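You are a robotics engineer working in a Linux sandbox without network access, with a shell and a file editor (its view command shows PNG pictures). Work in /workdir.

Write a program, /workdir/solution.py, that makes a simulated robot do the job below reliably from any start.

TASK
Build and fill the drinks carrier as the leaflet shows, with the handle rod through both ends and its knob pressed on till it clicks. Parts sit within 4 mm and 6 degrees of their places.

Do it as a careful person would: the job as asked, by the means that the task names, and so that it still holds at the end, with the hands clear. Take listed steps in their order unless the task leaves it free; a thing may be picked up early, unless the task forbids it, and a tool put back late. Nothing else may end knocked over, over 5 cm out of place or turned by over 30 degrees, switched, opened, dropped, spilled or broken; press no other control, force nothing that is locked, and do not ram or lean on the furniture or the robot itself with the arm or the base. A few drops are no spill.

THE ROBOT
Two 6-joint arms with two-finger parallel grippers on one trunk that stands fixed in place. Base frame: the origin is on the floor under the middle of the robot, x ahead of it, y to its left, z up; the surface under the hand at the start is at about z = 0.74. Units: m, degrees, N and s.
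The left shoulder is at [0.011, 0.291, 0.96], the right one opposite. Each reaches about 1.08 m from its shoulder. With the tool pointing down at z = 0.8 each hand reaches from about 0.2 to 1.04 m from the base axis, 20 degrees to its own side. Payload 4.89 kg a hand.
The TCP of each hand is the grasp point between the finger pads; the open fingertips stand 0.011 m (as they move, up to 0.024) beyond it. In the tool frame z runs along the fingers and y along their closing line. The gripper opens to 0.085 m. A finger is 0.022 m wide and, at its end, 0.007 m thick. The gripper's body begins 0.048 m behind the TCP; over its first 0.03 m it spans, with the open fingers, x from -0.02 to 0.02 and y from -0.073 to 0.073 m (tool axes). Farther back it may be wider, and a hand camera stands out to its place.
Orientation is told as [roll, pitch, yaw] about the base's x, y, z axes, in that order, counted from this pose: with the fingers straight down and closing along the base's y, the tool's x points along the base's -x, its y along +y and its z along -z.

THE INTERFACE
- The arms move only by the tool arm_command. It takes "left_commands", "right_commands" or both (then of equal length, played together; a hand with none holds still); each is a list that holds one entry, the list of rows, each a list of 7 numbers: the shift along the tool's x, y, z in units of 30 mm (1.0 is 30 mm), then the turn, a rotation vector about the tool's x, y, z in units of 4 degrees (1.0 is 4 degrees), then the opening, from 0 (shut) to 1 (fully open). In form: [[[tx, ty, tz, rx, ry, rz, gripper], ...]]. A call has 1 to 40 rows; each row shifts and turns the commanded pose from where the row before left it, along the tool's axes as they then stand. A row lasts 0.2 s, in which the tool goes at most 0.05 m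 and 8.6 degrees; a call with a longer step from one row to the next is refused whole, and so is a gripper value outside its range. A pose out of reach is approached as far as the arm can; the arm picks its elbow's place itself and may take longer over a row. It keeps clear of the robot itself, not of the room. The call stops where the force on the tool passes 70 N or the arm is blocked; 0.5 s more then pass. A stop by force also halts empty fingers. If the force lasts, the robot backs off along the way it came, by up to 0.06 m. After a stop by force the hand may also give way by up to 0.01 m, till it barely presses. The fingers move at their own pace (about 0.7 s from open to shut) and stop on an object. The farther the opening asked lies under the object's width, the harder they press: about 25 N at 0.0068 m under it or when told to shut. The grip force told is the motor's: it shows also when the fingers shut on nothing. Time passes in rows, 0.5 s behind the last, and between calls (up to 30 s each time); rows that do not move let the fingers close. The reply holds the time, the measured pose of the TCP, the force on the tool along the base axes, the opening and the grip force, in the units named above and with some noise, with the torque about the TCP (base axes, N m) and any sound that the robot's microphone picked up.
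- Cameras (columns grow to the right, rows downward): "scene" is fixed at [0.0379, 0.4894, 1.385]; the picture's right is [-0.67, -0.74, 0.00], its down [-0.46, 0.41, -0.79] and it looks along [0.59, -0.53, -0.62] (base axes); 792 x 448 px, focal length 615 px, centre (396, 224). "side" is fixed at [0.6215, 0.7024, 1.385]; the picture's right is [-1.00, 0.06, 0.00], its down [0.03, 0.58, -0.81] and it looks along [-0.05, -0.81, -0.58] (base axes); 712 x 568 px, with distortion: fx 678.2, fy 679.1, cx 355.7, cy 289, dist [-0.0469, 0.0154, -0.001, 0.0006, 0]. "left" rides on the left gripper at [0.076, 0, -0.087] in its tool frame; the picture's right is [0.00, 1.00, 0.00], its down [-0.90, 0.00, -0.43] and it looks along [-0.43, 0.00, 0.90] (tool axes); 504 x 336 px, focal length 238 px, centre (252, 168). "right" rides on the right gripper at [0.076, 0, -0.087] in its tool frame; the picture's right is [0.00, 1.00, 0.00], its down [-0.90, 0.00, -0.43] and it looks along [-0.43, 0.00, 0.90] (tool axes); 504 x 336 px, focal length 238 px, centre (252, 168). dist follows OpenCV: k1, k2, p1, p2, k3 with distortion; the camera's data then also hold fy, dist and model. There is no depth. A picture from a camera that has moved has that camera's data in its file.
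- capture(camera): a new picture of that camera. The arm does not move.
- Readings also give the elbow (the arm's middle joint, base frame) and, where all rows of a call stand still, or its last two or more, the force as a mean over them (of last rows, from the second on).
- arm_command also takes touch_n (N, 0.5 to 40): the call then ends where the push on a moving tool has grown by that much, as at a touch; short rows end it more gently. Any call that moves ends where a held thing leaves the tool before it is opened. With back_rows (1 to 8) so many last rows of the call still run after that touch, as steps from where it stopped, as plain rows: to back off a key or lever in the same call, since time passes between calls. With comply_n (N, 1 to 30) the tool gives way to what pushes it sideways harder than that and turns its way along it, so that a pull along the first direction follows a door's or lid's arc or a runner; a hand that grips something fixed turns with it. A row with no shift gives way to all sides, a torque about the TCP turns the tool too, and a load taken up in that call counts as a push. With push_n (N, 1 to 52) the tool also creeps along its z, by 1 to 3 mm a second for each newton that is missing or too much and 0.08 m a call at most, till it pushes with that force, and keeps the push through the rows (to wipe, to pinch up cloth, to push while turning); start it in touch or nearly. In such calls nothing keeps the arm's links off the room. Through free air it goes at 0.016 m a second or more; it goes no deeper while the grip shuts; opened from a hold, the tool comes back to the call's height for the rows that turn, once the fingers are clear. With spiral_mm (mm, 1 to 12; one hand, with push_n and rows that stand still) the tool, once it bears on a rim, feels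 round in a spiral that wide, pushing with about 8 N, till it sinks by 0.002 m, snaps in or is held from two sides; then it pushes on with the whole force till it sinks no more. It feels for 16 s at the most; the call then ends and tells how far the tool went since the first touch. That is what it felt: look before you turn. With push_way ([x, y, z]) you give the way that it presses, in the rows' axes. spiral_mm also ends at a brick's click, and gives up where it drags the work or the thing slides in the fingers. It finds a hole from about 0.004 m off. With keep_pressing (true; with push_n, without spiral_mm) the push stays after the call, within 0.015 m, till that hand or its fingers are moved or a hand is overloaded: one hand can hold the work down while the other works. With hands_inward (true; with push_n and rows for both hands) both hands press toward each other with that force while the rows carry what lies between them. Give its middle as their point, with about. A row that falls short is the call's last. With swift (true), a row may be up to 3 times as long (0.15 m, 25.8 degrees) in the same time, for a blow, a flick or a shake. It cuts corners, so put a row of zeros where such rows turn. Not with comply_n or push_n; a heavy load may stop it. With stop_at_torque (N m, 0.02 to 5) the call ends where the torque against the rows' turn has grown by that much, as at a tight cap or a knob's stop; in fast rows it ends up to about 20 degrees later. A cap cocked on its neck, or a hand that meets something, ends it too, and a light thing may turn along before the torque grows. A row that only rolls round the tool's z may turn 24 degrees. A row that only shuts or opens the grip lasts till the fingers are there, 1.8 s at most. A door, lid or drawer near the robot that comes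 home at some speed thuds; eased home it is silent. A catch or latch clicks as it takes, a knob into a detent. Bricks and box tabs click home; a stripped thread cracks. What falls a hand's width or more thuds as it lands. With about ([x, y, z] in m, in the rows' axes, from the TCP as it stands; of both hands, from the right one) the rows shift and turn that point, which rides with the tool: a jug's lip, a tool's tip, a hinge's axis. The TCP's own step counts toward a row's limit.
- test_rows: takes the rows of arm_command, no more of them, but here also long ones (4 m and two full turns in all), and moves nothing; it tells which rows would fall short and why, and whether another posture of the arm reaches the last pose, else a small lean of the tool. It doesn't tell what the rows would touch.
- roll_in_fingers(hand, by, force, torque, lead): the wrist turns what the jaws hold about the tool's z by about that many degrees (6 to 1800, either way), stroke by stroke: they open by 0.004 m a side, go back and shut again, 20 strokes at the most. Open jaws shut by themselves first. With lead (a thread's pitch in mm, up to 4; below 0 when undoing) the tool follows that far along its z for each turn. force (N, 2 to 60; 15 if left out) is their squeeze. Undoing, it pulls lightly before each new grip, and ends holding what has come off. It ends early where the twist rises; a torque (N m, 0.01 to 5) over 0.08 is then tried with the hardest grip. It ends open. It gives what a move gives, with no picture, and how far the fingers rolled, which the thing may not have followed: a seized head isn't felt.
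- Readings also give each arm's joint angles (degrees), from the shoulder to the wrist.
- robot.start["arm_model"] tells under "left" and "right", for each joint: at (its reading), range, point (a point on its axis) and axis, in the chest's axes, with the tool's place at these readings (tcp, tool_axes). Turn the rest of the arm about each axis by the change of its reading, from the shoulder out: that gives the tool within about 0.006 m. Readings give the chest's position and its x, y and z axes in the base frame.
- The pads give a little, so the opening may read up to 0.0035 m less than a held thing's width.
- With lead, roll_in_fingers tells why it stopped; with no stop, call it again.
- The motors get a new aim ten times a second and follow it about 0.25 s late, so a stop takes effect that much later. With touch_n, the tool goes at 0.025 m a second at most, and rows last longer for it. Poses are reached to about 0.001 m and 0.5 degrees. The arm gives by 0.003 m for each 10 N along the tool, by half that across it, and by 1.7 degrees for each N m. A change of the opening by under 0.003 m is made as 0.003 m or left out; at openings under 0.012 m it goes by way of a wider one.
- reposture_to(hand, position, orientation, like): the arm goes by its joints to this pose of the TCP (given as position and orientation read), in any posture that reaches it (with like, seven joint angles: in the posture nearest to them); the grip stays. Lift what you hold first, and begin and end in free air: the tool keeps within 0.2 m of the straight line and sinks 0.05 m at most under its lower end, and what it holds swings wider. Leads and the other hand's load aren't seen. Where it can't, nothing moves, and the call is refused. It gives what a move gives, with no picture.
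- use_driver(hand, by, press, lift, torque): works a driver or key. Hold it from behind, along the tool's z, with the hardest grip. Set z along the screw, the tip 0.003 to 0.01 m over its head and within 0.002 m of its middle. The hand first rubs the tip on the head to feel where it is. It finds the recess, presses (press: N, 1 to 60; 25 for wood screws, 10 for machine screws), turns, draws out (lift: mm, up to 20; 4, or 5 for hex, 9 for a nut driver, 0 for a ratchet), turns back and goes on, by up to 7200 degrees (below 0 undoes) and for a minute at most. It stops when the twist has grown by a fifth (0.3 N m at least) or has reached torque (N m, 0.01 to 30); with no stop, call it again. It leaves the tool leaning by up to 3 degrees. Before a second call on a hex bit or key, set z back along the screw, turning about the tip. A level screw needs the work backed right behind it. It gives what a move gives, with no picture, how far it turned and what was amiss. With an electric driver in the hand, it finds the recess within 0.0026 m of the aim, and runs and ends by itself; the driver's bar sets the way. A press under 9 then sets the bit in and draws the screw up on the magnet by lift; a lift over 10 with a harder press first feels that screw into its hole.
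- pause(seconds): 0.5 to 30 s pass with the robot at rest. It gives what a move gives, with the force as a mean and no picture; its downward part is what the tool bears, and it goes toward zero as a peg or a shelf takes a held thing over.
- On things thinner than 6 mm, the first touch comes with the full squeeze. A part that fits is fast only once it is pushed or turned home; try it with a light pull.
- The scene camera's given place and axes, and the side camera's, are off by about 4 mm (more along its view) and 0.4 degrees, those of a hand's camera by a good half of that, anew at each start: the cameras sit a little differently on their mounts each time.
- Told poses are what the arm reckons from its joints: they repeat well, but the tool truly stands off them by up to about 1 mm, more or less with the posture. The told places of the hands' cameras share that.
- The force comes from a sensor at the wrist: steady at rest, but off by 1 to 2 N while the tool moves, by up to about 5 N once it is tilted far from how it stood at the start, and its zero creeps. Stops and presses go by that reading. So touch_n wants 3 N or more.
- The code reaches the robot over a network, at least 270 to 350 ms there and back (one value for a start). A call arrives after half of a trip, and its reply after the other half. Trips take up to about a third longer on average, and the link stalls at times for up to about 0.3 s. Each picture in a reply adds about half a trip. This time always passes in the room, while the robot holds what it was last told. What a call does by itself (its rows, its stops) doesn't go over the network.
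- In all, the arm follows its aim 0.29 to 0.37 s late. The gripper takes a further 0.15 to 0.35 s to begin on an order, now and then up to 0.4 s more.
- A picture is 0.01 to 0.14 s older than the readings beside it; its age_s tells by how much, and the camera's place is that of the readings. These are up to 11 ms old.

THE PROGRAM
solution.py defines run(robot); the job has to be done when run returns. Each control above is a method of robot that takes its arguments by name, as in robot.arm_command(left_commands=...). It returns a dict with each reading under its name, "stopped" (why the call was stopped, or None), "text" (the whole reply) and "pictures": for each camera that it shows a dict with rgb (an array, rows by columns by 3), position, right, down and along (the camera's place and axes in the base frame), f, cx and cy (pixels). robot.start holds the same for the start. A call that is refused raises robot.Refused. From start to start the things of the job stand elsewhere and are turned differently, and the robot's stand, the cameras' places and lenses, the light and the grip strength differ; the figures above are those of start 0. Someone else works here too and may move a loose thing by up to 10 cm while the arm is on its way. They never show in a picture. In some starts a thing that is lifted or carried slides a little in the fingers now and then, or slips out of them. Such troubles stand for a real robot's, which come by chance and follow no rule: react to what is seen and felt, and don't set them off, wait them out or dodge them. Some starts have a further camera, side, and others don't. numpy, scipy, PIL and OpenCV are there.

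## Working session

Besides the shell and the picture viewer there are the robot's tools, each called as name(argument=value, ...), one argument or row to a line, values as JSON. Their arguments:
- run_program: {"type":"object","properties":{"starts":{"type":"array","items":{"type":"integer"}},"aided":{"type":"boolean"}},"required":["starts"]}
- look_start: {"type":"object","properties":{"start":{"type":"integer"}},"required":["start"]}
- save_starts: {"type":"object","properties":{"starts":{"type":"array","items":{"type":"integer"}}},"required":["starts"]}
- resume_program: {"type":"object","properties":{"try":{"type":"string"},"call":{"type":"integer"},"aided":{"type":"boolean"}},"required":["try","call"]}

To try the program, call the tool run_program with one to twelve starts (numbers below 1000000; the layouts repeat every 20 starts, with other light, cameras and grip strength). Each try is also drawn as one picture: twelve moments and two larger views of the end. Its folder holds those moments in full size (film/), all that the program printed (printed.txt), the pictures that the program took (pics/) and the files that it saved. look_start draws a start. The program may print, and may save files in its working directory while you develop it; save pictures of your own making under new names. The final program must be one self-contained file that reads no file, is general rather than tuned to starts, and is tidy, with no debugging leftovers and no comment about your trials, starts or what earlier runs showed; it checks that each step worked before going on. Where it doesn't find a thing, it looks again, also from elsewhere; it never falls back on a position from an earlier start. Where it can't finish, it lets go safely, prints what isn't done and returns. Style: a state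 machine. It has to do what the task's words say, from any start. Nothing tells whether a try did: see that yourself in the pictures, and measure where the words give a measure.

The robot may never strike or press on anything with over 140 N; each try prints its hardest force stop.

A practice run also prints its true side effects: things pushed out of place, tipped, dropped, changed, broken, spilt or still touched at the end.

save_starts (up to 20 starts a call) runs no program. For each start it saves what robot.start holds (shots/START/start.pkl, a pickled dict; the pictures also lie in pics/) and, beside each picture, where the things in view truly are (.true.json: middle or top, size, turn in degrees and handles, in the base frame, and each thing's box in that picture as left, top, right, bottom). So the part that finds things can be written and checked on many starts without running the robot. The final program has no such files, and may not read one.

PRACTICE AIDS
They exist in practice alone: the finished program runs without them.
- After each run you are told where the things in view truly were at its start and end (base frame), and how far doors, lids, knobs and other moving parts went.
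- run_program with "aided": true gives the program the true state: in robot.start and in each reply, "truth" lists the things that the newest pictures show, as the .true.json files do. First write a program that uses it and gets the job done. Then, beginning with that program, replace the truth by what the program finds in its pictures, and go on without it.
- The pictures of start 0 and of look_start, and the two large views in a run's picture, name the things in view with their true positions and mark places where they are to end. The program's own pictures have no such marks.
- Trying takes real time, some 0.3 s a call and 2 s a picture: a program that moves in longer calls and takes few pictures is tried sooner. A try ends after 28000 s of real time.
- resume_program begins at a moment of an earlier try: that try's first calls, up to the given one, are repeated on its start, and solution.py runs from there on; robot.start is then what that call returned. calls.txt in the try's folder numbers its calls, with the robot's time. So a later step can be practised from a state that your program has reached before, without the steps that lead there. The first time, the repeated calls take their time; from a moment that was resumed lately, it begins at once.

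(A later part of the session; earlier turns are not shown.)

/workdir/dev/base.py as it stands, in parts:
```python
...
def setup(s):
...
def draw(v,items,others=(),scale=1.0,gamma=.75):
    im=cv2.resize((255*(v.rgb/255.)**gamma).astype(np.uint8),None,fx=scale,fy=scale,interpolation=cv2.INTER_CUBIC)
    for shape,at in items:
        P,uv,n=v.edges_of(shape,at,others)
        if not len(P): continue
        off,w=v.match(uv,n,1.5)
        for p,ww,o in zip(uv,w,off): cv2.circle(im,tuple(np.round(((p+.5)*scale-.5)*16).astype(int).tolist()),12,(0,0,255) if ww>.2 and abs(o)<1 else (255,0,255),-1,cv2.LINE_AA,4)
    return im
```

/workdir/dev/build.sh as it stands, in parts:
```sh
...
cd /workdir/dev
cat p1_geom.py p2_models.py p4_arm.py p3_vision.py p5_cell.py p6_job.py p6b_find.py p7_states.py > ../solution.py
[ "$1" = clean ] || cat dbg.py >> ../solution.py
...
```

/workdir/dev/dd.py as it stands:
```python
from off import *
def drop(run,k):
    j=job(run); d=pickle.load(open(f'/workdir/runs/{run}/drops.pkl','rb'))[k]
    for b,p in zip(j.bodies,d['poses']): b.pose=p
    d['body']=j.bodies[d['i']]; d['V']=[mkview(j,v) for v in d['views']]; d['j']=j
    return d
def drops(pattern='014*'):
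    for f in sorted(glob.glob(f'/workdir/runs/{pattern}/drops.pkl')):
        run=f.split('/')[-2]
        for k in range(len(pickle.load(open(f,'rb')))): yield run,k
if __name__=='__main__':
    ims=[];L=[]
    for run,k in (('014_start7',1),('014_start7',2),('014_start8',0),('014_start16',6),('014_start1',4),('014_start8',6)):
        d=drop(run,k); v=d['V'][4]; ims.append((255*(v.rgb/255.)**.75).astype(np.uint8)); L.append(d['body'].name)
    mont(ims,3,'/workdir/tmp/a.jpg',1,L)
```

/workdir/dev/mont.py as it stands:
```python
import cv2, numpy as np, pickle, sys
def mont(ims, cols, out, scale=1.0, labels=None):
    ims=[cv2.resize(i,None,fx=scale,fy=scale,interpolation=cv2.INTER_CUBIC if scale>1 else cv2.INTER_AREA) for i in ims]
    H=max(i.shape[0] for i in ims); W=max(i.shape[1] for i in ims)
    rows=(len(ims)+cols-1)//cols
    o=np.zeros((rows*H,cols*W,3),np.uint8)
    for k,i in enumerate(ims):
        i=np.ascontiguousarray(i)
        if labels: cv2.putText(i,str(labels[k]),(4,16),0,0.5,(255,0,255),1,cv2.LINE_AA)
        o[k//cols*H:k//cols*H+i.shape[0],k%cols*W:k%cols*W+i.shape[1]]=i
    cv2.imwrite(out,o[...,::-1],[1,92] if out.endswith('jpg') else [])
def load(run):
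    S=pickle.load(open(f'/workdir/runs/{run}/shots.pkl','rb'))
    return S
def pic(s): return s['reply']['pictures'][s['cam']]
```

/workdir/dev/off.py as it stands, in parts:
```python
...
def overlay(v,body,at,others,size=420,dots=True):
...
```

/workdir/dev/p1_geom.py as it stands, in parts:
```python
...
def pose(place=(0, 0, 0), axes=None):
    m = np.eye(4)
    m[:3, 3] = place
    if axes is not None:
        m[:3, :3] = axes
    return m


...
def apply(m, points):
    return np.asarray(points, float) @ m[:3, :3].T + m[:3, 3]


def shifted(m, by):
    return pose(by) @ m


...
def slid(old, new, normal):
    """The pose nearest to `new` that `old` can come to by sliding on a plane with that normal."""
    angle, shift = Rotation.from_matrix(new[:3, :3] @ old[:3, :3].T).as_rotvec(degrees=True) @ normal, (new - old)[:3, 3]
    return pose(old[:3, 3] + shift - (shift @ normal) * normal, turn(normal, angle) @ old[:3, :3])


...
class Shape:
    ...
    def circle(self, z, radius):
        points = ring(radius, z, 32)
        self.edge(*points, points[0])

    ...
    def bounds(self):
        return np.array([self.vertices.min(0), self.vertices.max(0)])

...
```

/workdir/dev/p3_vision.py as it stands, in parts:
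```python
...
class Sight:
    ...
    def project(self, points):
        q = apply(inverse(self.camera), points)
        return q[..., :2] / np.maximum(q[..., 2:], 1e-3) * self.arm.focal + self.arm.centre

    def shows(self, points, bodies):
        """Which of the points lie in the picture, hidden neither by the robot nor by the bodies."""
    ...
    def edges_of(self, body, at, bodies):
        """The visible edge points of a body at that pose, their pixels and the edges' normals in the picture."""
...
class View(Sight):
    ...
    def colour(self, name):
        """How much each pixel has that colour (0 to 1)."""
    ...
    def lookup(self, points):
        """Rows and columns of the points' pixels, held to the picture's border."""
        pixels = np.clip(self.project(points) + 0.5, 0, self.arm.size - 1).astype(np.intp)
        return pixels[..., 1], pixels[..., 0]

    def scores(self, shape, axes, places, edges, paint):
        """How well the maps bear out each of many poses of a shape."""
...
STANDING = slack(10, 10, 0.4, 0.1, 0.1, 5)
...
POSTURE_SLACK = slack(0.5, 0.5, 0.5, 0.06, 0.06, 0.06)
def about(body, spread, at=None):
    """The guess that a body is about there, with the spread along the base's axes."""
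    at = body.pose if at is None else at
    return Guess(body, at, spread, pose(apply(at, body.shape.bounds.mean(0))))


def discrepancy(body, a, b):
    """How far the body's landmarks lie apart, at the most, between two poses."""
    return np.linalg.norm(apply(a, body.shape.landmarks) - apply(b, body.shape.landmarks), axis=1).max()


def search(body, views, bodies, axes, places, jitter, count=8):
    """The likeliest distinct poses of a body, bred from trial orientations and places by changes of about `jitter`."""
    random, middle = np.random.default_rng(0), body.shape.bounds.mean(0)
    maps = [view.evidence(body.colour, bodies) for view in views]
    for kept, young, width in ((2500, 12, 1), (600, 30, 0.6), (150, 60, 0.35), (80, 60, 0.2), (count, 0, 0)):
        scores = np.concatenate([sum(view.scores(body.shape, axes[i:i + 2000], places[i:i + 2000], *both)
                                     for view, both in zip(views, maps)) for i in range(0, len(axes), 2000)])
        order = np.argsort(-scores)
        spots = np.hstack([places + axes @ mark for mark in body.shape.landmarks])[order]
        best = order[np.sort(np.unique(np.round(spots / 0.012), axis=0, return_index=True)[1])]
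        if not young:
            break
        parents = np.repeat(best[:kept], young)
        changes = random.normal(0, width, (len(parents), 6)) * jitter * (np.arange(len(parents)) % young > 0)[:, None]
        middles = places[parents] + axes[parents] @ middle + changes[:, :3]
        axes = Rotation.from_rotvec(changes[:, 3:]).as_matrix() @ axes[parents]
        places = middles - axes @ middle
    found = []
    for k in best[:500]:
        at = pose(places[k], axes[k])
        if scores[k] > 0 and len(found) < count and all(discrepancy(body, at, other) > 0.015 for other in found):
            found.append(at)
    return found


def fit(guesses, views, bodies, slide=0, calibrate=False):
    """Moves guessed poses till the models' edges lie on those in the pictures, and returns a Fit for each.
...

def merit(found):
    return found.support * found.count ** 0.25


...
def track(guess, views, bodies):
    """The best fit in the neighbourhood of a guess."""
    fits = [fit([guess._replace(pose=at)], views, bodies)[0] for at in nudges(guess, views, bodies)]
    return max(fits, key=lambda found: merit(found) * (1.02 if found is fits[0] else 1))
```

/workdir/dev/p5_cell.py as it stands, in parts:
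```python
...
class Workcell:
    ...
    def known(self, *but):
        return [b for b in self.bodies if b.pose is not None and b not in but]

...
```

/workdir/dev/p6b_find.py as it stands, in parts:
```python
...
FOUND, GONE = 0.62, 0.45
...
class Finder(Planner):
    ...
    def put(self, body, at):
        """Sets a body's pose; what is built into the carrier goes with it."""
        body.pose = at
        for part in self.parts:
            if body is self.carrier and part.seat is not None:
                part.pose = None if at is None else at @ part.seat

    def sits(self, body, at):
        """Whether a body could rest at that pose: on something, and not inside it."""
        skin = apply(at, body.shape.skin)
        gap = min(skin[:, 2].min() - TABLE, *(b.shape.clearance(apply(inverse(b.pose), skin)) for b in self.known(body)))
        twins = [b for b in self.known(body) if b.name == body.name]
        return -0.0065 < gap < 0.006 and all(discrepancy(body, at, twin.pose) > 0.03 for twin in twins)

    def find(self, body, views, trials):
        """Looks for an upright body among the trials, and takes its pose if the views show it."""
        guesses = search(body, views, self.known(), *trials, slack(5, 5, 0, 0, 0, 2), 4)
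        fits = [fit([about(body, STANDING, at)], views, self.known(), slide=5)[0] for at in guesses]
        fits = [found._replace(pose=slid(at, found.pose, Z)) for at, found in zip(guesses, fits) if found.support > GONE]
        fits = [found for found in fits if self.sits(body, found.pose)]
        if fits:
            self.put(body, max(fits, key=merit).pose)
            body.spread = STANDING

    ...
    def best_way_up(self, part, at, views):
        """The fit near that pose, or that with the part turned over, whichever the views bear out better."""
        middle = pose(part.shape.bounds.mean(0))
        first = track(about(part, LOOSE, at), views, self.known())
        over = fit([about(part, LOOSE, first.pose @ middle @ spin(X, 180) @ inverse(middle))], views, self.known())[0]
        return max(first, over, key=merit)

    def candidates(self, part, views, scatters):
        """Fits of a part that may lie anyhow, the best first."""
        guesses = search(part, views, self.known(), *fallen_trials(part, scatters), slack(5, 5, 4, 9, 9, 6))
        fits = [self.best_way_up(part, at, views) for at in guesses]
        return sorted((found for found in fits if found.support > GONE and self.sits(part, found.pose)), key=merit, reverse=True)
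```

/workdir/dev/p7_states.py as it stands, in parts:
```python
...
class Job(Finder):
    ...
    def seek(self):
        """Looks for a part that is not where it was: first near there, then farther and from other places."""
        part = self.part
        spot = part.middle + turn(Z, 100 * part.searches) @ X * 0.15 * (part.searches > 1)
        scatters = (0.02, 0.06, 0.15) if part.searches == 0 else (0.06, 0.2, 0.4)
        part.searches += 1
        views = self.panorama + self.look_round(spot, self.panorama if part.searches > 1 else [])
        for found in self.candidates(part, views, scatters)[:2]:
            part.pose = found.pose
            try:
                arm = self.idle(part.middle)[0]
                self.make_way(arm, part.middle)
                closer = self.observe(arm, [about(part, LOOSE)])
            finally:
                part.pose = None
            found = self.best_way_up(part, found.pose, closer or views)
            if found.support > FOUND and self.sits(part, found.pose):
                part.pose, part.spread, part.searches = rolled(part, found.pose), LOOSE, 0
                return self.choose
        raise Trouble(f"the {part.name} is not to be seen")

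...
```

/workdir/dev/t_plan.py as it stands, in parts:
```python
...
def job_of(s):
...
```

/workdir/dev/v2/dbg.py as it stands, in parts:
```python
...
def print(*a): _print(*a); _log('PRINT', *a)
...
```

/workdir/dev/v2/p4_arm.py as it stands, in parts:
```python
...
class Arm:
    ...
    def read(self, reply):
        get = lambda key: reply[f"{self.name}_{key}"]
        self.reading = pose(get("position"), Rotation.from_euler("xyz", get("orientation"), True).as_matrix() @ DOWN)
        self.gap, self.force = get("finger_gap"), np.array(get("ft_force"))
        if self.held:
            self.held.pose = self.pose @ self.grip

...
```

```bash
cd /workdir/dev; python - <<'E'
def sub(f,a,b,n=1):
    s=open(f).read(); assert s.count(a)>=1,(f,a); open(f,'w').write(s.replace(a,b) if n==0 else s.replace(a,b,n))
f='/workdir/dev/p3_vision.py'
sub(f,'''def merit(found):''','''def tint(body, at, views):
    """How much of its colour a body at that pose shows (0 to 1), in the view that shows most."""
    return max((view.colour(body.colour) * view.clear)[view.lookup(apply(at, body.shape.marks))].mean() for view in views)


def merit(found):''')
E
cat > t.py <<'E'
from t_plan import *
for s in range(20):
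    arms,V,T=setup(s); V=V[:4]; j=job_of(s); txt=''
    for b in j.bodies[1:]:
        at=fit([about(b,STANDING)],V,j.known(),slide=4)[0].pose
        txt+=f' {b.name[:2]} {tint(b,at,V):.2f}'
        if b in j.bottles: o=j.bottles[0 if b.colour=='yellow' else 3]; txt+=f'({tint(o,at,V):.2f})'
    print(s,txt)
E
python t.py
```

```text
0  ca 1.00 le 0.78 ha 1.00 kn 0.94 sh 1.00 lo 1.00 zo 1.00(0.00) zo 1.00(0.00) ku 1.00(0.00) ku 0.92(0.00) ha 1.00 en 1.00
1  ca 1.00 le 0.67 ha 0.94 kn 1.00 sh 1.00 lo 1.00 zo 1.00(0.00) zo 1.00(0.00) ku 1.00(0.00) ku 1.00(0.00) ha 1.00 en 1.00
2  ca 1.00 le 0.88 ha 1.00 kn 0.83 sh 1.00 lo 1.00 zo 1.00(0.00) zo 1.00(0.00) ku 0.98(0.00) ku 0.75(0.00) ha 1.00 en 1.00
3  ca 1.00 le 1.00 ha 0.94 kn 1.00 sh 1.00 lo 1.00 zo 1.00(0.00) zo 1.00(0.00) ku 1.00(0.00) ku 0.92(0.00) ha 1.00 en 1.00
4  ca 1.00 le 0.75 ha 0.94 kn 1.00 sh 1.00 lo 1.00 zo 1.00(0.00) zo 1.00(0.00) ku 1.00(0.00) ku 1.00(0.00) ha 1.00 en 1.00
5  ca 1.00 le 0.91 ha 0.97 kn 0.91 sh 1.00 lo 1.00 zo 1.00(0.00) zo 1.00(0.00) ku 1.00(0.00) ku 1.00(0.00) ha 1.00 en 1.00
6  ca 1.00 le 0.96 ha 1.00 kn 1.00 sh 1.00 lo 1.00 zo 1.00(0.00) zo 1.00(0.00) ku 1.00(0.00) ku 0.93(0.00) ha 1.00 en 1.00
7  ca 1.00 le 0.88 ha 0.88 kn 1.00 sh 1.00 lo 1.00 zo 1.00(0.00) zo 1.00(0.00) ku 1.00(0.00) ku 1.00(0.00) ha 1.00 en 1.00
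8  ca 1.00 le 0.98 ha 1.00 kn 1.00 sh 1.00 lo 1.00 zo 1.00(0.00) zo 1.00(0.00) ku 1.00(0.00) ku 1.00(0.00) ha 1.00 en 1.00
9  ca 1.00 le 0.75 ha 1.00 kn 1.00 sh 1.00 lo 1.00 zo 1.00(0.00) zo 1.00(0.00) ku 1.00(0.00) ku 1.00(0.00) ha 1.00 en 1.00
10  ca 1.00 le 0.92 ha 1.00 kn 1.00 sh 1.00 lo 1.00 zo 1.00(0.00) zo 1.00(0.00) ku 1.00(0.00) ku 1.00(0.00) ha 1.00 en 1.00
11  ca 1.00 le 0.72 ha 1.00 kn 1.00 sh 1.00 lo 1.00 zo 1.00(0.00) zo 1.00(0.00) ku 1.00(0.00) ku 1.00(0.00) ha 1.00 en 1.00
12  ca 1.00 le 0.70 ha 0.94 kn 0.98 sh 1.00 lo 1.00 zo 1.00(0.00) zo 1.00(0.00) ku 1.00(0.00) ku 1.00(0.00) ha 1.00 en 1.00
13  ca 1.00 le 0.81 ha 1.00 kn 1.00 sh 1.00 lo 1.00 zo 1.00(0.00) zo 1.00(0.00) ku 1.00(0.00) ku 1.00(0.00) ha 1.00 en 1.00
14  ca 1.00 le 0.74 ha 0.95 kn 1.00 sh 1.00 lo 0.94 zo 1.00(0.00) zo 1.00(0.00) ku 1.00(0.00) ku 1.00(0.00) ha 1.00 en 1.00
15  ca 0.97 le 0.74 ha 1.00 kn 1.00 sh 1.00 lo 1.00 zo 1.00(0.00) zo 1.00(0.00) ku 1.00(0.00) ku 1.00(0.00) ha 1.00 en 1.00
16  ca 1.00 le 0.86 ha 1.00 kn 1.00 sh 1.00 lo 1.00 zo 1.00(0.00) zo 1.00(0.00) ku 1.00(0.00) ku 1.00(0.00) ha 1.00 en 1.00
17  ca 1.00 le 0.67 ha 1.00 kn 1.00 sh 1.00 lo 1.00 zo 1.00(0.00) zo 1.00(0.00) ku 1.00(0.00) ku 1.00(0.00) ha 1.00 en 1.00
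18  ca 1.00 le 0.66 ha 1.00 kn 0.77 sh 1.00 lo 1.00 zo 1.00(0.00) zo 1.00(0.00) ku 1.00(0.00) ku 1.00(0.00) ha 1.00 en 1.00
19  ca 1.00 le 0.97 ha 1.00 kn 0.94 sh 1.00 lo 1.00 zo 1.00(0.00) zo 1.00(0.00) ku 1.00(0.00) ku 1.00(0.00) ha 1.00 en 1.00
```

```bash
cd /workdir/dev; cat > ed.py <<'E'
def sub(f,a,b,n=1):
    f='/workdir/dev/'+f; s=open(f).read(); assert s.count(a)>=1,(f,a); assert n==0 or s.count(a)==1,('many',a); open(f,'w').write(s.replace(a,b))
E
python - <<'E'
from ed import sub
f='p6b_find.py'
sub(f,'''    def find(self, body, views, trials):''','''    def credible(self, body, found, views, least=GONE):
        return found.support > least and tint(body, found.pose, views) > 0.45 and self.sits(body, found.pose)

    def find(self, body, views, trials):''')
sub(f,'''        fits = [found._replace(pose=slid(at, found.pose, Z)) for at, found in zip(guesses, fits) if found.support > GONE]
        fits = [found for found in fits if self.sits(body, found.pose)]
        if fits:
            self.put(body, max(fits, key=merit).pose)
''','''        fits = [found for found in fits if self.credible(body, found, views)]
        if fits:
            self.put(body, slid(guesses[0], max(fits, key=merit).pose, Z))
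''')
sub(f,'if found.support > GONE and self.sits(part, found.pose)), key','if self.credible(part, found, views)), key')
sub('p7_states.py','if found.support > FOUND and self.sits(part, found.pose):','if self.credible(part, found, closer + views, FOUND):')
sub('base.py','''    for shape,at in items:
        P,uv,n=v.edges_of(shape,at,others)''','''    for body,at in items:
        P,uv,n=v.edges_of(body,at,others)''')
E
cat > t_drop.py <<'E'
from dd import *
A=list(drops()); part=int(sys.argv[1]); only=[int(x) for x in sys.argv[2:]]
for n,(run,k) in enumerate(A):
    if (only and n not in only) or (not only and n%2!=part): continue
    d=drop(run,k); j=d['j']; b=d['body']; b.pose=None; b.last=pose(d['at'][:3,3]); b.searches=1; t0=time.process_time()
    C=j.candidates(b,d['V'],(0.02,0.06,0.15))
    ts=[t for t in d['truth'] if t['name'].endswith(b.name)]
    txt=''
    for f in C[:3]:
        c=apply(f.pose,b.shape.bounds.mean(0)); t=min(ts,key=lambda t:np.linalg.norm(c-t['centre'])) if ts else dict(centre=[0,0,0],tilt=0)
        txt+=f" | {f.support:.2f}/{f.count} m{merit(f):.2f} e{1000*np.linalg.norm(c-t['centre']):.0f} tilt {np.degrees(np.arccos(min(1,f.pose[2,2]))):.0f}/{t['tilt']:.0f}"
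    print(n,run[9:],k,b.name[:6],len(d['V']),txt or [t['centre'] for t in ts],f'{time.process_time()-t0:.0f}s',flush=True)
    pickle.dump([f.pose for f in C],open(f'/workdir/tmp/cand{n}.pkl','wb'))
E
cat > par.sh <<'E'
#!/bin/bash
export OMP_NUM_THREADS=1 OPENBLAS_NUM_THREADS=1
(python $1 0 > ../tmp/f1.txt 2>&1 &  python $1 1 > ../tmp/f2.txt 2>&1; wait); cat ../tmp/f1.txt ../tmp/f2.txt | sort -s -n -k1,1 | cut -c1-${2:-220}
E
chmod +x par.sh; ./par.sh t_drop.py
```

```text
0 1 0 zobo b 7  | 0.74/812 m3.97 e1 tilt 1/0 | 0.74/815 m3.97 e1 tilt 1/0 | 0.74/806 m3.95 e2 tilt 1/0 12s
1 1 1 zobo b 7  | 0.74/755 m3.89 e1 tilt 1/0 | 0.74/754 m3.89 e1 tilt 1/0 | 0.74/751 m3.87 e1 tilt 1/0 14s
2 1 2 kunu b 7  | 0.69/849 m3.74 e1 tilt 91/90 | 0.69/852 m3.73 e1 tilt 90/90 | 0.69/851 m3.73 e1 tilt 90/90 17s
3 1 3 kunu b 7  | 0.84/864 m4.54 e1 tilt 0/0 | 0.84/863 m4.54 e1 tilt 0/0 | 0.84/864 m4.54 e1 tilt 0/0 16s
4 1 4 handle 7  | 0.76/985 m4.26 e1 tilt 92/92 | 0.76/982 m4.25 e1 tilt 92/92 | 0.76/983 m4.25 e1 tilt 92/92 15s
5 1 5 end kn 7  | 0.79/438 m3.62 e1 tilt 1/180 | 0.79/440 m3.60 e2 tilt 1/180 | 0.78/436 m3.58 e0 tilt 3/180 11s
6 13 0 zobo b 7  | 0.80/812 m4.28 e2 tilt 0/0 | 0.80/813 m4.28 e2 tilt 0/0 | 0.80/813 m4.27 e2 tilt 0/0 13s
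7 13 1 zobo b 7  | 0.84/640 m4.25 e2 tilt 0/0 | 0.79/792 m4.21 e2 tilt 1/0 | 0.79/791 m4.20 e2 tilt 1/0 14s
8 13 2 kunu b 7  | 0.80/1037 m4.53 e1 tilt 90/90 | 0.80/1040 m4.52 e1 tilt 91/90 | 0.80/1039 m4.52 e1 tilt 91/90 16s
9 13 3 handle 7  | 0.89/851 m4.83 e1 tilt 98/98 | 0.73/879 m4.00 e16 tilt 98/98 14s
10 13 4 end kn 7  | 0.79/552 m3.81 e1 tilt 89/90 | 0.78/552 m3.79 e1 tilt 89/90 | 0.64/440 m2.94 e1 tilt 134/90 12s
11 16 0 short  7  | 0.59/1333 m3.58 e12 tilt 19/0 | 0.59/1282 m3.52 e11 tilt 18/0 | 0.58/1285 m3.50 e11 tilt 18/0 17s
12 16 1 long d 7  | 0.87/1337 m5.28 e2 tilt 89/90 | 0.87/1338 m5.27 e2 tilt 90/90 | 0.87/1337 m5.26 e2 tilt 89/90 17s
13 16 2 zobo b 7 [[0.48, 0.306, 0.81], [0.352, 0.01, 0.026]] 13s
14 16 3 zobo b 7  | 0.68/762 m3.57 e2 tilt 1/0 | 0.68/763 m3.57 e1 tilt 1/0 | 0.68/762 m3.57 e1 tilt 1/0 12s
15 16 4 kunu b 7  | 0.71/610 m3.55 e2 tilt 90/90 | 0.71/611 m3.55 e2 tilt 90/90 | 0.71/614 m3.54 e2 tilt 90/90 12s
16 16 5 kunu b 7  | 0.71/881 m3.89 e1 tilt 90/91 | 0.71/882 m3.87 e2 tilt 91/91 | 0.71/889 m3.87 e1 tilt 91/91 12s
17 16 6 handle 7  | 0.64/1108 m3.71 e2 tilt 92/92 | 0.64/1113 m3.70 e1 tilt 91/92 | 0.64/1110 m3.69 e1 tilt 92/92 16s
18 16 7 end kn 7  | 0.75/607 m3.71 e1 tilt 1/180 | 0.75/606 m3.70 e1 tilt 1/180 | 0.46/381 m2.02 e286 tilt 70/180 11s
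19 7 0 short  7  | 0.89/1049 m5.06 e1 tilt 89/90 | 0.89/1050 m5.06 e2 tilt 89/90 | 0.89/1049 m5.06 e1 tilt 89/90 16s
20 7 1 long d 7  | 0.71/732 m3.71 e333 tilt 91/42 | 0.71/732 m3.69 e333 tilt 91/42 | 0.69/729 m3.59 e332 tilt 90/42 15s
21 7 2 zobo b 7  | 0.68/936 m3.76 e1 tilt 73/73 | 0.68/932 m3.76 e1 tilt 73/73 | 0.68/940 m3.75 e1 tilt 73/73 13s
22 7 3 zobo b 7  | 0.71/923 m3.91 e1 tilt 71/73 | 0.71/917 m3.90 e2 tilt 70/73 | 0.70/914 m3.86 e3 tilt 69/73 17s
23 7 4 kunu b 7  | 0.87/925 m4.81 e1 tilt 0/0 | 0.87/924 m4.79 e1 tilt 0/0 | 0.87/923 m4.78 e1 tilt 0/0 14s
24 7 5 kunu b 7  | 0.87/879 m4.73 e2 tilt 0/0 | 0.87/879 m4.72 e2 tilt 0/0 | 0.87/880 m4.72 e2 tilt 0/0 15s
25 7 6 handle 7  | 0.52/1014 m2.91 e12 tilt 96/90 15s
26 7 7 end kn 7 [[0.309, -0.603, 0.014]] 12s
27 8 0 short  7  | 0.80/1127 m4.63 e2 tilt 0/0 | 0.80/1127 m4.63 e2 tilt 0/0 | 0.80/1127 m4.63 e2 tilt 0/0 16s
28 8 1 long d 7  | 0.87/1119 m5.02 e1 tilt 92/90 | 0.86/1126 m5.01 e1 tilt 89/90 | 0.86/1127 m5.00 e1 tilt 88/90 16s
29 8 2 zobo b 7  | 0.79/777 m4.16 e1 tilt 91/90 | 0.78/777 m4.14 e1 tilt 92/90 | 0.78/778 m4.14 e1 tilt 91/90 15s
30 8 3 zobo b 7  | 0.73/922 m4.00 e1 tilt 91/90 | 0.73/918 m3.99 e0 tilt 91/90 | 0.72/929 m3.97 e1 tilt 90/90 12s
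31 8 4 kunu b 7  | 0.84/951 m4.67 e1 tilt 90/90 | 0.84/956 m4.67 e2 tilt 90/90 | 0.84/951 m4.67 e2 tilt 90/90 11s
32 8 5 kunu b 7  | 0.91/873 m4.94 e1 tilt 0/0 | 0.91/870 m4.94 e1 tilt 0/0 | 0.91/869 m4.94 e1 tilt 0/0 14s
33 8 6 end kn 7  | 0.54/533 m2.59 e69 tilt 103/90 | 0.50/602 m2.46 e312 tilt 64/90 | 0.50/511 m2.37 e93 tilt 76/90 11s
```

```bash
cd /workdir/dev; cat > t.py <<'E'
from dd import *
A=list(drops()); ims=[];L=[]
for n in map(int,sys.argv[1:]):
    d=drop(*A[n]); j=d['j']; b=d['body']; C=pickle.load(open(f'/workdir/tmp/cand{n}.pkl','rb'))
    ts=[t for t in d['truth'] if t['name'].endswith(b.name)]; print(n,[(t['centre'],t['tilt'],t['yaw']) for t in ts],d['at'][:3,3])
    at=pose(np.array(ts[-1]['centre'])-b.shape.bounds.mean(0)); b.pose=None
    for v in d['V'][4:7]:
        c=v.project(np.array(ts[-1]['centre'])); s=2.2; size=400
        M=np.array([[s,0,size/2-s*c[0]],[0,s,size/2-s*c[1]]]); im=cv2.warpAffine((255*(v.rgb/255.)**.7).astype(np.uint8),M,(size,size),flags=cv2.INTER_CUBIC)
        if C:
            for p in v.edges_of(b,C[0],j.known())[1]: cv2.circle(im,tuple(np.round((M@[*p,1])*16).astype(int).tolist()),14,(0,60,255),-1,cv2.LINE_AA,4)
        cv2.drawMarker(im,(200,200),(255,0,0),0,8); ims.append(im); L.append(n)
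mont(ims,3,'/workdir/tmp/a.jpg',.9,L)
E
python t.py 11 20 25 33
```

```text
11 [([0.555, -0.253, 0.779], 0, -83.0)] [ 0.55 -0.25  0.86]
20 [([0.565, 0.296, 0.782], 42, -87.0)] [0.58 0.32 0.99]
25 [([0.374, 0.281, 0.771], 90, -177.0)] [0.37 0.36 0.87]
33 [([0.533, -0.18, 0.763], 90, -37.0)] [ 0.55 -0.09  0.96]
```

View /workdir/tmp/a.jpg

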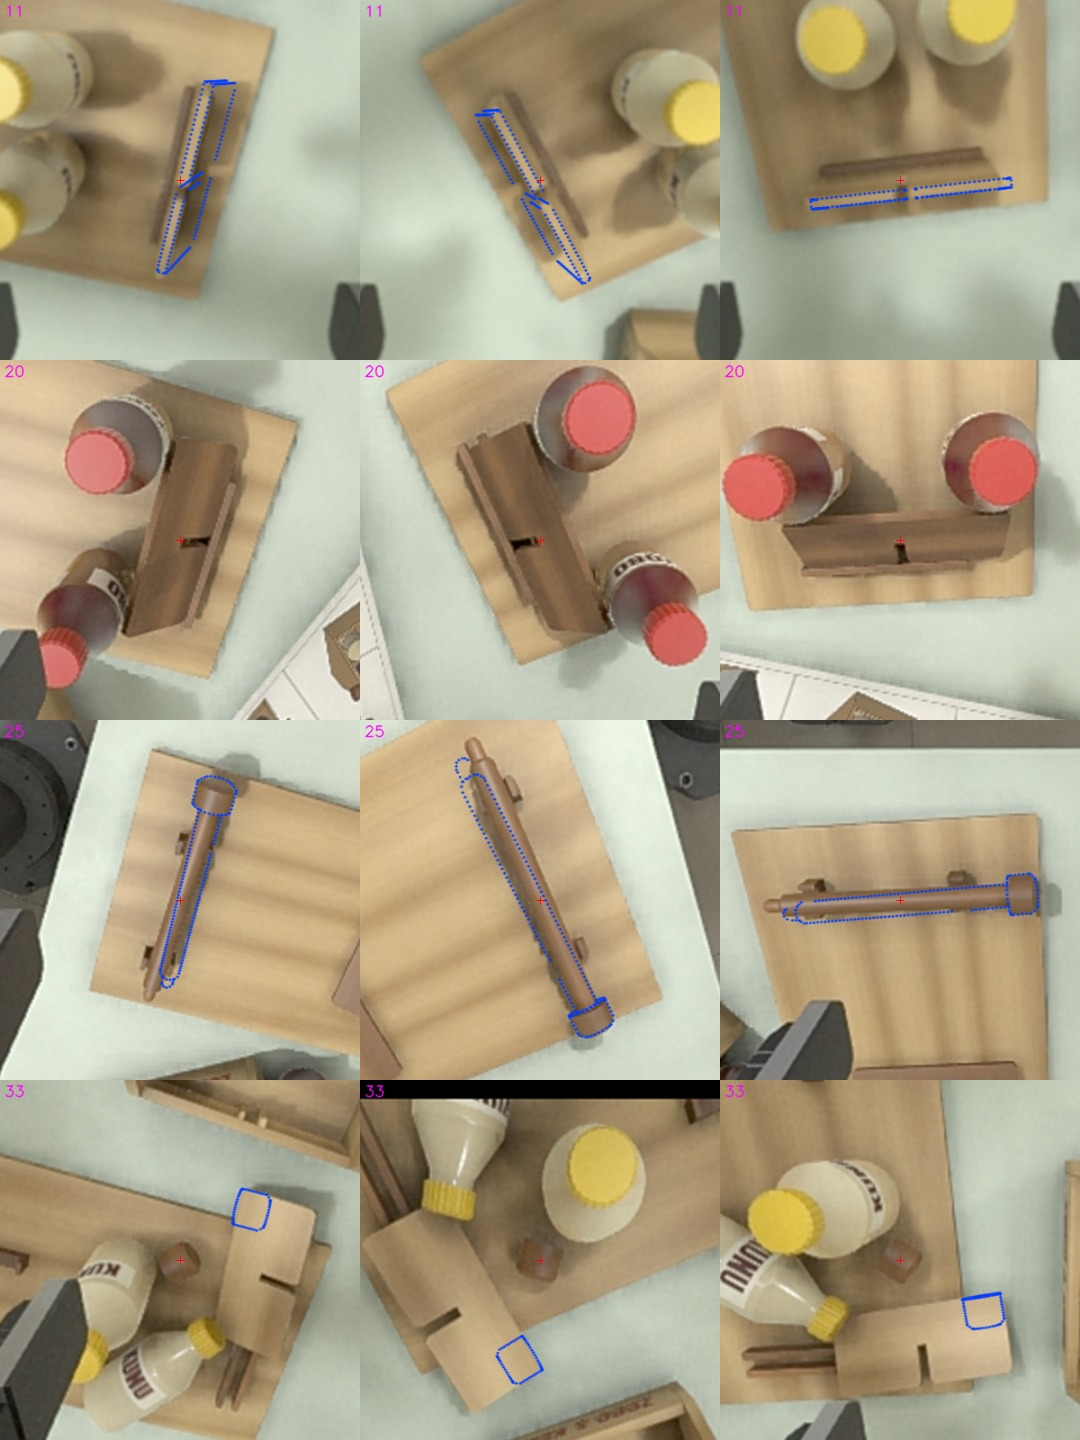

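```bash
cd /workdir/dev; python - <<'E'
from ed import sub
f='p3_vision.py'
sub(f,'''        order = np.argsort(-scores)
        spots = np.hstack([places + axes @ mark for mark in body.shape.landmarks])[order]
        best = order[np.sort(np.unique(np.round(spots / 0.012), axis=0, return_index=True)[1])]
''','''        order = np.argsort(-scores)
        extents = axes * np.ptp(body.shape.landmarks, axis=0) @ axes.transpose(0, 2, 1) / 2
        spots = np.hstack([places + axes @ middle, extents[:, *np.triu_indices(3)]])
        best = order[np.sort(np.unique(np.round(spots[order] / 0.01), axis=0, return_index=True)[1])]
''')
sub(f,'''        at = pose(places[k], axes[k])
        if scores[k] > 0 and len(found) < count and all(discrepancy(body, at, other) > 0.015 for other in found):
            found.append(at)
    return found
''','''        if scores[k] > 0 and len(found) < count and all(np.abs(spots[k] - spots[i]).max() > 0.01 for i in found):
            found.append(k)
    return [pose(places[k], axes[k]) for k in found]
''')
sub('p6b_find.py','''        fits = [self.best_way_up(part, at, views) for at in guesses]
''','''        fits = [self.best_way_up(part, at, views) for at in guesses]
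        fits += [track(about(part, STANDING, at), views, self.known()) for at in part.places]
''')
sub('t_drop.py',"b.searches=1;","b.searches=1; b.places=[d['home']];")
E
python --version; ./par.sh t_drop.py
```

```text
Python 3.13.15
0 1 0 zobo b 7  | 0.74/810 m3.97 e1 tilt 1/0 | 0.74/814 m3.97 e1 tilt 1/0 | 0.74/813 m3.97 e2 tilt 1/0 17s
1 1 1 zobo b 7  | 0.74/755 m3.90 e1 tilt 1/0 | 0.74/755 m3.90 e1 tilt 1/0 | 0.74/754 m3.89 e1 tilt 1/0 14s
2 1 2 kunu b 7  | 0.69/859 m3.73 e1 tilt 91/90 | 0.69/849 m3.73 e1 tilt 90/90 | 0.69/853 m3.72 e1 tilt 91/90 18s
3 1 3 kunu b 7  | 0.84/864 m4.54 e1 tilt 0/0 | 0.84/866 m4.54 e1 tilt 0/0 | 0.84/864 m4.54 e1 tilt 0/0 15s
4 1 4 handle 7  | 0.76/982 m4.26 e1 tilt 92/92 | 0.76/983 m4.26 e1 tilt 92/92 | 0.76/983 m4.25 e1 tilt 92/92 15s
5 1 5 end kn 7  | 0.79/439 m3.62 e1 tilt 2/180 | 0.61/270 m2.46 e2 tilt 107/180 | 0.58/292 m2.40 e14 tilt 115/180 11s
6 13 0 zobo b 7  | 0.80/814 m4.28 e2 tilt 0/0 | 0.80/814 m4.28 e2 tilt 0/0 | 0.80/812 m4.27 e2 tilt 0/0 12s
7 13 1 zobo b 7  | 0.85/643 m4.26 e1 tilt 0/0 | 0.85/640 m4.26 e2 tilt 0/0 | 0.79/790 m4.21 e2 tilt 1/0 13s
8 13 2 kunu b 7  | 0.80/1042 m4.52 e1 tilt 91/90 | 0.80/1037 m4.51 e1 tilt 90/90 | 0.80/1031 m4.51 e1 tilt 91/90 13s
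9 13 3 handle 7  | 0.90/845 m4.85 e1 tilt 98/98 | 0.74/880 m4.03 e16 tilt 98/98 | 0.74/879 m4.03 e16 tilt 98/98 17s
10 13 4 end kn 7  | 0.78/552 m3.80 e1 tilt 89/90 | 0.57/671 m2.92 e3 tilt 54/90 | 0.57/600 m2.81 e31 tilt 76/90 14s
11 16 0 short  7  | 0.64/1095 m3.68 e6 tilt 8/0 | 0.59/1337 m3.55 e12 tilt 19/0 | 0.50/1041 m2.83 e46 tilt 91/0 18s
12 16 1 long d 7  | 0.87/1337 m5.25 e2 tilt 90/90 | 0.87/1338 m5.23 e2 tilt 88/90 | 0.86/1338 m5.22 e2 tilt 91/90 15s
13 16 2 zobo b 7 [[0.48, 0.306, 0.81], [0.352, 0.01, 0.026]] 14s
14 16 3 zobo b 7  | 0.68/762 m3.57 e2 tilt 1/0 | 0.68/763 m3.57 e1 tilt 1/0 | 0.68/761 m3.57 e2 tilt 1/0 12s
15 16 4 kunu b 7  | 0.71/609 m3.54 e1 tilt 89/90 | 0.71/613 m3.53 e2 tilt 90/90 | 0.71/599 m3.52 e2 tilt 90/90 14s
16 16 5 kunu b 7  | 0.72/881 m3.91 e1 tilt 91/91 | 0.72/885 m3.90 e1 tilt 91/91 | 0.72/884 m3.90 e1 tilt 90/91 16s
17 16 6 handle 7  | 0.64/1111 m3.70 e2 tilt 92/92 | 0.64/1113 m3.70 e2 tilt 92/92 | 0.64/1110 m3.70 e1 tilt 91/92 16s
18 16 7 end kn 7  | 0.75/606 m3.71 e1 tilt 1/180 | 0.45/441 m2.07 e304 tilt 67/180 | 0.46/415 m2.06 e285 tilt 66/180 12s
19 7 0 short  7  | 0.89/1049 m5.06 e1 tilt 89/90 | 0.89/1049 m5.06 e1 tilt 89/90 | 0.89/1047 m5.04 e1 tilt 90/90 15s
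20 7 1 long d 7  | 0.72/731 m3.75 e332 tilt 90/42 | 0.71/732 m3.67 e333 tilt 91/42 | 0.69/729 m3.59 e332 tilt 90/42 16s
21 7 2 zobo b 7  | 0.70/938 m3.85 e2 tilt 71/73 | 0.68/937 m3.76 e1 tilt 73/73 | 0.68/938 m3.74 e1 tilt 73/73 12s
22 7 3 zobo b 7  | 0.71/920 m3.92 e1 tilt 71/73 | 0.69/923 m3.83 e2 tilt 74/73 | 0.69/931 m3.82 e2 tilt 73/73 16s
23 7 4 kunu b 7  | 0.87/923 m4.79 e1 tilt 0/0 | 0.87/922 m4.79 e1 tilt 0/0 | 0.87/922 m4.78 e1 tilt 0/0 11s
24 7 5 kunu b 7  | 0.87/880 m4.72 e2 tilt 0/0 | 0.87/879 m4.72 e2 tilt 0/0 | 0.78/1034 m4.43 e1 tilt 88/90 13s
25 7 6 handle 7  | 0.67/1074 m3.84 e1 tilt 90/90 | 0.55/1061 m3.16 e19 tilt 89/90 | 0.53/610 m2.64 e17 tilt 99/90 15s
26 7 7 end kn 7  | 0.54/418 m2.43 e994 tilt 122/90 11s
27 8 0 short  7  | 0.80/1127 m4.63 e2 tilt 0/0 | 0.80/1127 m4.63 e2 tilt 0/0 | 0.80/1127 m4.63 e2 tilt 0/0 15s
28 8 1 long d 7  | 0.87/1082 m4.99 e1 tilt 90/90 | 0.86/1132 m4.98 e1 tilt 87/90 | 0.86/1109 m4.97 e1 tilt 88/90 16s
29 8 2 zobo b 7  | 0.78/780 m4.14 e1 tilt 91/90 | 0.78/775 m4.14 e1 tilt 90/90 | 0.78/781 m4.13 e1 tilt 92/90 14s
30 8 3 zobo b 7  | 0.73/918 m4.00 e0 tilt 91/90 | 0.73/920 m4.00 e0 tilt 91/90 | 0.72/927 m3.98 e1 tilt 90/90 12s
31 8 4 kunu b 7  | 0.84/960 m4.67 e2 tilt 91/90 | 0.84/954 m4.67 e1 tilt 90/90 | 0.84/953 m4.65 e2 tilt 90/90 11s
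32 8 5 kunu b 7  | 0.91/873 m4.94 e1 tilt 0/0 | 0.91/872 m4.94 e1 tilt 0/0 | 0.80/981 m4.47 e2 tilt 90/90 11s
33 8 6 end kn 7  | 0.54/532 m2.60 e69 tilt 103/90 | 0.51/462 m2.38 e311 tilt 72/90 14s
```

```bash
cd /workdir/dev; cat > t.py <<'E'
from dd import *
A=list(drops()); ims=[];L=[]
d=drop(*A[11]); j=d['j']; b=d['body']; b.pose=None; V=d['V']
f=track(about(b,STANDING,d['home']),V,j.known()); print(f.support,f.count,f.pose[:3,3],d['home'][:3,3],j.sits(b,f.pose),tint(b,f.pose,V),[round(fit([about(b,POSTURE_SLACK,f.pose)],[v],j.known())[0].support,2) for v in V])
for v in (V[1],V[3],V[4],V[6]): ims.append(overlay(v,b,f.pose,j.known())); L.append(11)
for n in (5,18):
    d=drop(*A[n]); j=d['j']; b=d['body']; b.pose=None; V=d['V']; C=pickle.load(open(f'/workdir/tmp/cand{n}.pkl','rb'))
    ims+= [overlay(V[4],b,C[0],j.known(),dots=False)]; L+=[n]
mont(ims,3,'/workdir/tmp/a.jpg',.9,L)
E
python t.py
```

```text
0.3941689485694972 1245 [ 0.55 -0.25  0.82] [ 0.55 -0.25  0.82] False 1.0 [np.float64(0.89), np.float64(0.41), np.float64(0.29), np.float64(0.25), np.float64(0.28), np.float64(0.31), np.float64(0.15)]
```

View /workdir/tmp/a.jpg

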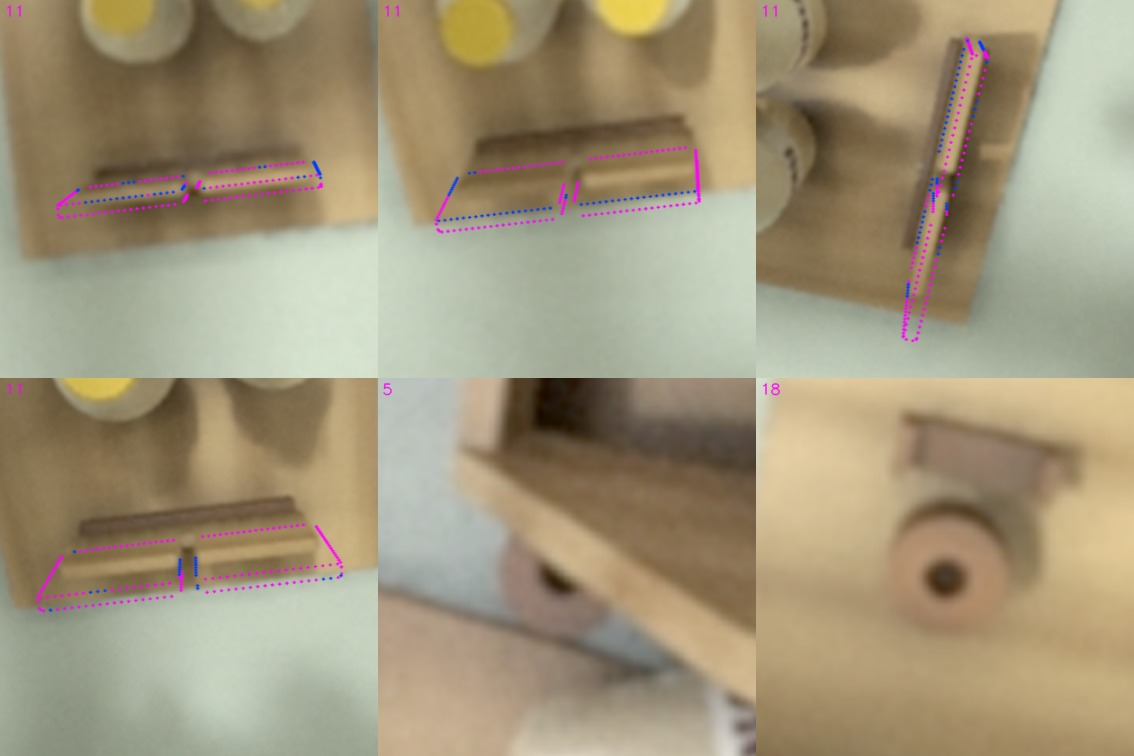

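```bash
cd /workdir/dev; cat >> dd.py <<'E'
ALL=list(drops())
def realistic(n):
    """the drop with the parts that fell before it modelled"""
    run,k=ALL[n]; D=pickle.load(open(f'/workdir/runs/{run}/drops.pkl','rb')); d=drop(run,k); j=d['j']
    for m in range(n-k,n):
        C=pickle.load(open(f'/workdir/tmp/good{m}.pkl','rb')) if os.path.exists(f'/workdir/tmp/good{m}.pkl') else None
        if C is not None and j.bodies[D[m-n+k]['i']].pose is None: j.bodies[D[m-n+k]['i']].pose=C
    b=d['body']; b.pose=None; b.last=pose(d['at'][:3,3]); b.searches=1; b.places=[shifted(d['home'],-.04*Z)]
    return d
E
python - <<'E'
import pickle
for n in range(34):
    C=pickle.load(open(f'/workdir/tmp/cand{n}.pkl','rb'))
    if n not in (11,13,20,26,33): pickle.dump(C[0],open(f'/workdir/tmp/good{n}.pkl','wb'))
from ed import sub
sub('t_drop.py',"d=drop(run,k); j=d['j']; b=d['body']; b.pose=None; b.last=pose(d['at'][:3,3]); b.searches=1; b.places=[d['home']];","d=realistic(n); j=d['j']; b=d['body'];")
E
python t_drop.py 0 11 20 33 25
```

```text
11 16 0 short  7  | 0.69/1060 m3.96 e1 tilt 1/0 | 0.64/1095 m3.68 e6 tilt 8/0 | 0.59/1337 m3.55 e12 tilt 19/0 36s
20 7 1 long d 7  | 0.52/991 m2.90 e177 tilt 177/42 | 0.50/888 m2.75 e179 tilt 176/42 | 0.54/633 m2.72 e186 tilt 171/42 33s
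25 7 6 handle 7  | 0.67/1074 m3.84 e1 tilt 90/90 | 0.67/1074 m3.82 e1 tilt 90/90 | 0.54/760 m2.82 e16 tilt 98/90 31s
33 8 6 end kn 7  | 0.68/390 m3.02 e69 tilt 103/90 | 0.66/378 m2.92 e71 tilt 104/90 | 0.55/455 m2.52 e93 tilt 76/90 25s
```

```bash
cd /workdir/dev; cat > t.py <<'E'
from t_plan import *
ims=[]
for s in range(20):
    arms,V,T=setup(s); V=V[:4]; j=job_of(s); txt=''
    H=[]
    for v in V:
        h=cv2.cvtColor(cv2.GaussianBlur(v.rgb,(0,0),1).astype(np.float32)/255,cv2.COLOR_RGB2HSV)[...,0]; w=v.colour('wood')*v.clear>.5
        H.append(h-np.median(h[w])); txt+=f' {np.median(h[w]):.0f}'
    for b in (j.carrier,j.handle_board,j.knob_board,j.short,j.long,j.rod,j.knob):
        at=fit([about(b,STANDING)],V,j.known(),slide=4)[0].pose; vals=[]
        for v,h in zip(V,H):
            P=apply(at,b.shape.marks); ok=v.shows(P+Z*.02,j.known(b))&(v.colour('wood')[v.lookup(P)]>.5); 
            if ok.sum()>3: vals.append(np.median(h[v.lookup(P)][ok]))
        txt+=f' | {b.name[:2]} '+','.join(f'{x:.0f}' for x in vals)
    print(s,txt)
    if s%4==0: ims.append(np.dstack([np.clip((-H[0]-4)/4+.5,0,1)*V[0].colour('wood')*255]*3).astype(np.uint8))
for n in (20,33):
    pass
mont(ims,3,'/workdir/tmp/a.jpg',.8)
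E
python t.py
```

```text
0  33 32 33 32 | ca 3,2,0,0 | ha 0,1,1,0 | kn 0,-0,1,1 | sh -1,-1,-1 | lo -7,-6,-6 | ha -8,-7,-8,-7 | en -6,-7,-7,-8
1  33 32 33 32 | ca 1,1,1,1 | ha -0,-0,-1,-1 | kn 0,0,0,-0 | sh -0,-1,1,-1 | lo -6,-6,-7,-6 | ha -9,-7,-10 | en -7,-7,-8,-10
2  33 34 33 34 | ca 0,2,-0,0 | ha -0,0,1,0 | kn 0,-0,-1,-0 | sh -0,0,-1,-1 | lo -8,-8,-6,-7 | ha -8,-8 | en -7,-7
3  34 33 34 33 | ca -0,-1,-1,1 | ha -2,-1,-2,-1 | kn -1,-0,-0,0 | sh -1,-2,-0,-0 | lo -8,-7,-7,-6 | ha -7,-5,-7 | en -7,-7,-7,-7
4  33 35 33 35 | ca 0,1,2,1 | ha -0,-1,-1,-1 | kn 0,0,1,-0 | sh -0,-1,-1,-1 | lo -6,-6,-7 | ha -6,-6 | en -8,-9,-8,-10
5  34 33 34 34 | ca -0,-0,0,0 | ha 0,0,-1,-0 | kn 1,1,0,-0 | sh -1,-0,-0,-1 | lo -8,-7,-8,-8 | ha -8,-6 | en -6,-7,-7
6  31 32 32 32 | ca 1,-0,-0,1 | ha 1,0,1,-0 | kn 0,0,1,0 | sh 1,0,-1,-1 | lo -6,-6,-6,-6 | ha -7,-7,-8 | en -6,-7,-8
7  35 36 35 37 | ca -1,1,-1,1 | ha 0,1,-0,-0 | kn -0,-0,-0,-0 | sh -1,-1,-1,-2 | lo -7,-8,-7,-8 | ha -8,-7,-8 | en -7,-8,-8,-10
8  34 35 35 36 | ca 1,2,1,-0 | ha -1,1,-0,1 | kn -1,-0,-1,-0 | sh -1,-1,-1,-2 | lo -8,-8,-8,-8 | ha -8,-8,-8,-8 | en -7,-8,-7,-9
9  32 31 32 32 | ca -0,1,1,1 | ha -1,-1,-2,-1 | kn 1,0,0,-0 | sh 1,-0,-0,-1 | lo -7,-7,-7,-7 | ha -7,-8,-6,-8 | en -7,-7
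10  33 32 33 32 | ca 1,-1,1,-0 | ha -0,0,-1,0 | kn 0,-0,1,0 | sh -0,-0,-0,1 | lo -6,-6,-6,-6 | ha -8,-7,-9,-8 | en -6,-8,-7,-8
11  35 33 35 34 | ca -0,0,0,1 | ha 0,-0,-1,-2 | kn 0,-0,1,-0 | sh -1,-1,-1,-1 | lo -7,-7,-7 | ha -8,-10 | en -7,-7,-8,-8
12  34 33 35 34 | ca -1,1,-1,0 | ha -1,-1,-1 | kn 1,-0,1,-0 | sh 0,-0,-1,-1 | lo -7,-7,-7 | ha -8,-9 | en -8,-8,-9,-9
13  36 34 36 34 | ca 1,0,0,2 | ha -0,-0,-1,-1 | kn -0,0,-0,0 | sh -1,-1,-1,-1 | lo -7,-7,-8,-7 | ha -9,-8,-9 | en -8,-8,-8,-8
14  32 35 32 35 | ca -0,1,-1,-0 | ha -0,-1,-1,-1 | kn 0,-1,0,0 | sh -1,-1,-1,-2 | lo -6,-5,-7 | ha -8,-8 | en -7,-9,-7,-9
15  34 34 34 35 | ca 0,-0,-0,0 | ha -0,1,-0,1 | kn 0,-0,-0,-0 | sh -0,-1,-1,-1 | lo -7,-6,-6,-6 | ha -8,-7,-8 | en -6,-7,-7,-8
16  36 37 36 37 | ca 0,1,0,1 | ha 1,-0,0,-0 | kn -1,0,-0,-0 | sh -0,-0,-1,-1 | lo -7,-8,-7,-7 | ha -8,-8,-9 | en -7,-8,-9
17  31 36 31 37 | ca 1,1,1,1 | ha -1,0,-1,-2 | kn 1,0,1,-0 | sh -0,0,-0,-2 | lo -7,-7,-6,-8 | ha -8,-8 | en -5,-10,-7,-11
18  34 36 34 36 | ca 2,2,1,0 | ha 0,-0,-0,-0 | kn 1,-0,-0 | sh 0,-0,-0 | lo -7,-7,-6,-7 | ha -10,-9,-10,-9 | en -7,-9
19  35 36 35 36 | ca 1,0,0,-0 | ha 0,-1,0,-1 | kn 1,0,1,0 | sh -0,-0,0,-1 | lo -6,-8,-6,-7 | ha -7,-8,-7,-8 | en -6,-8,-7
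```

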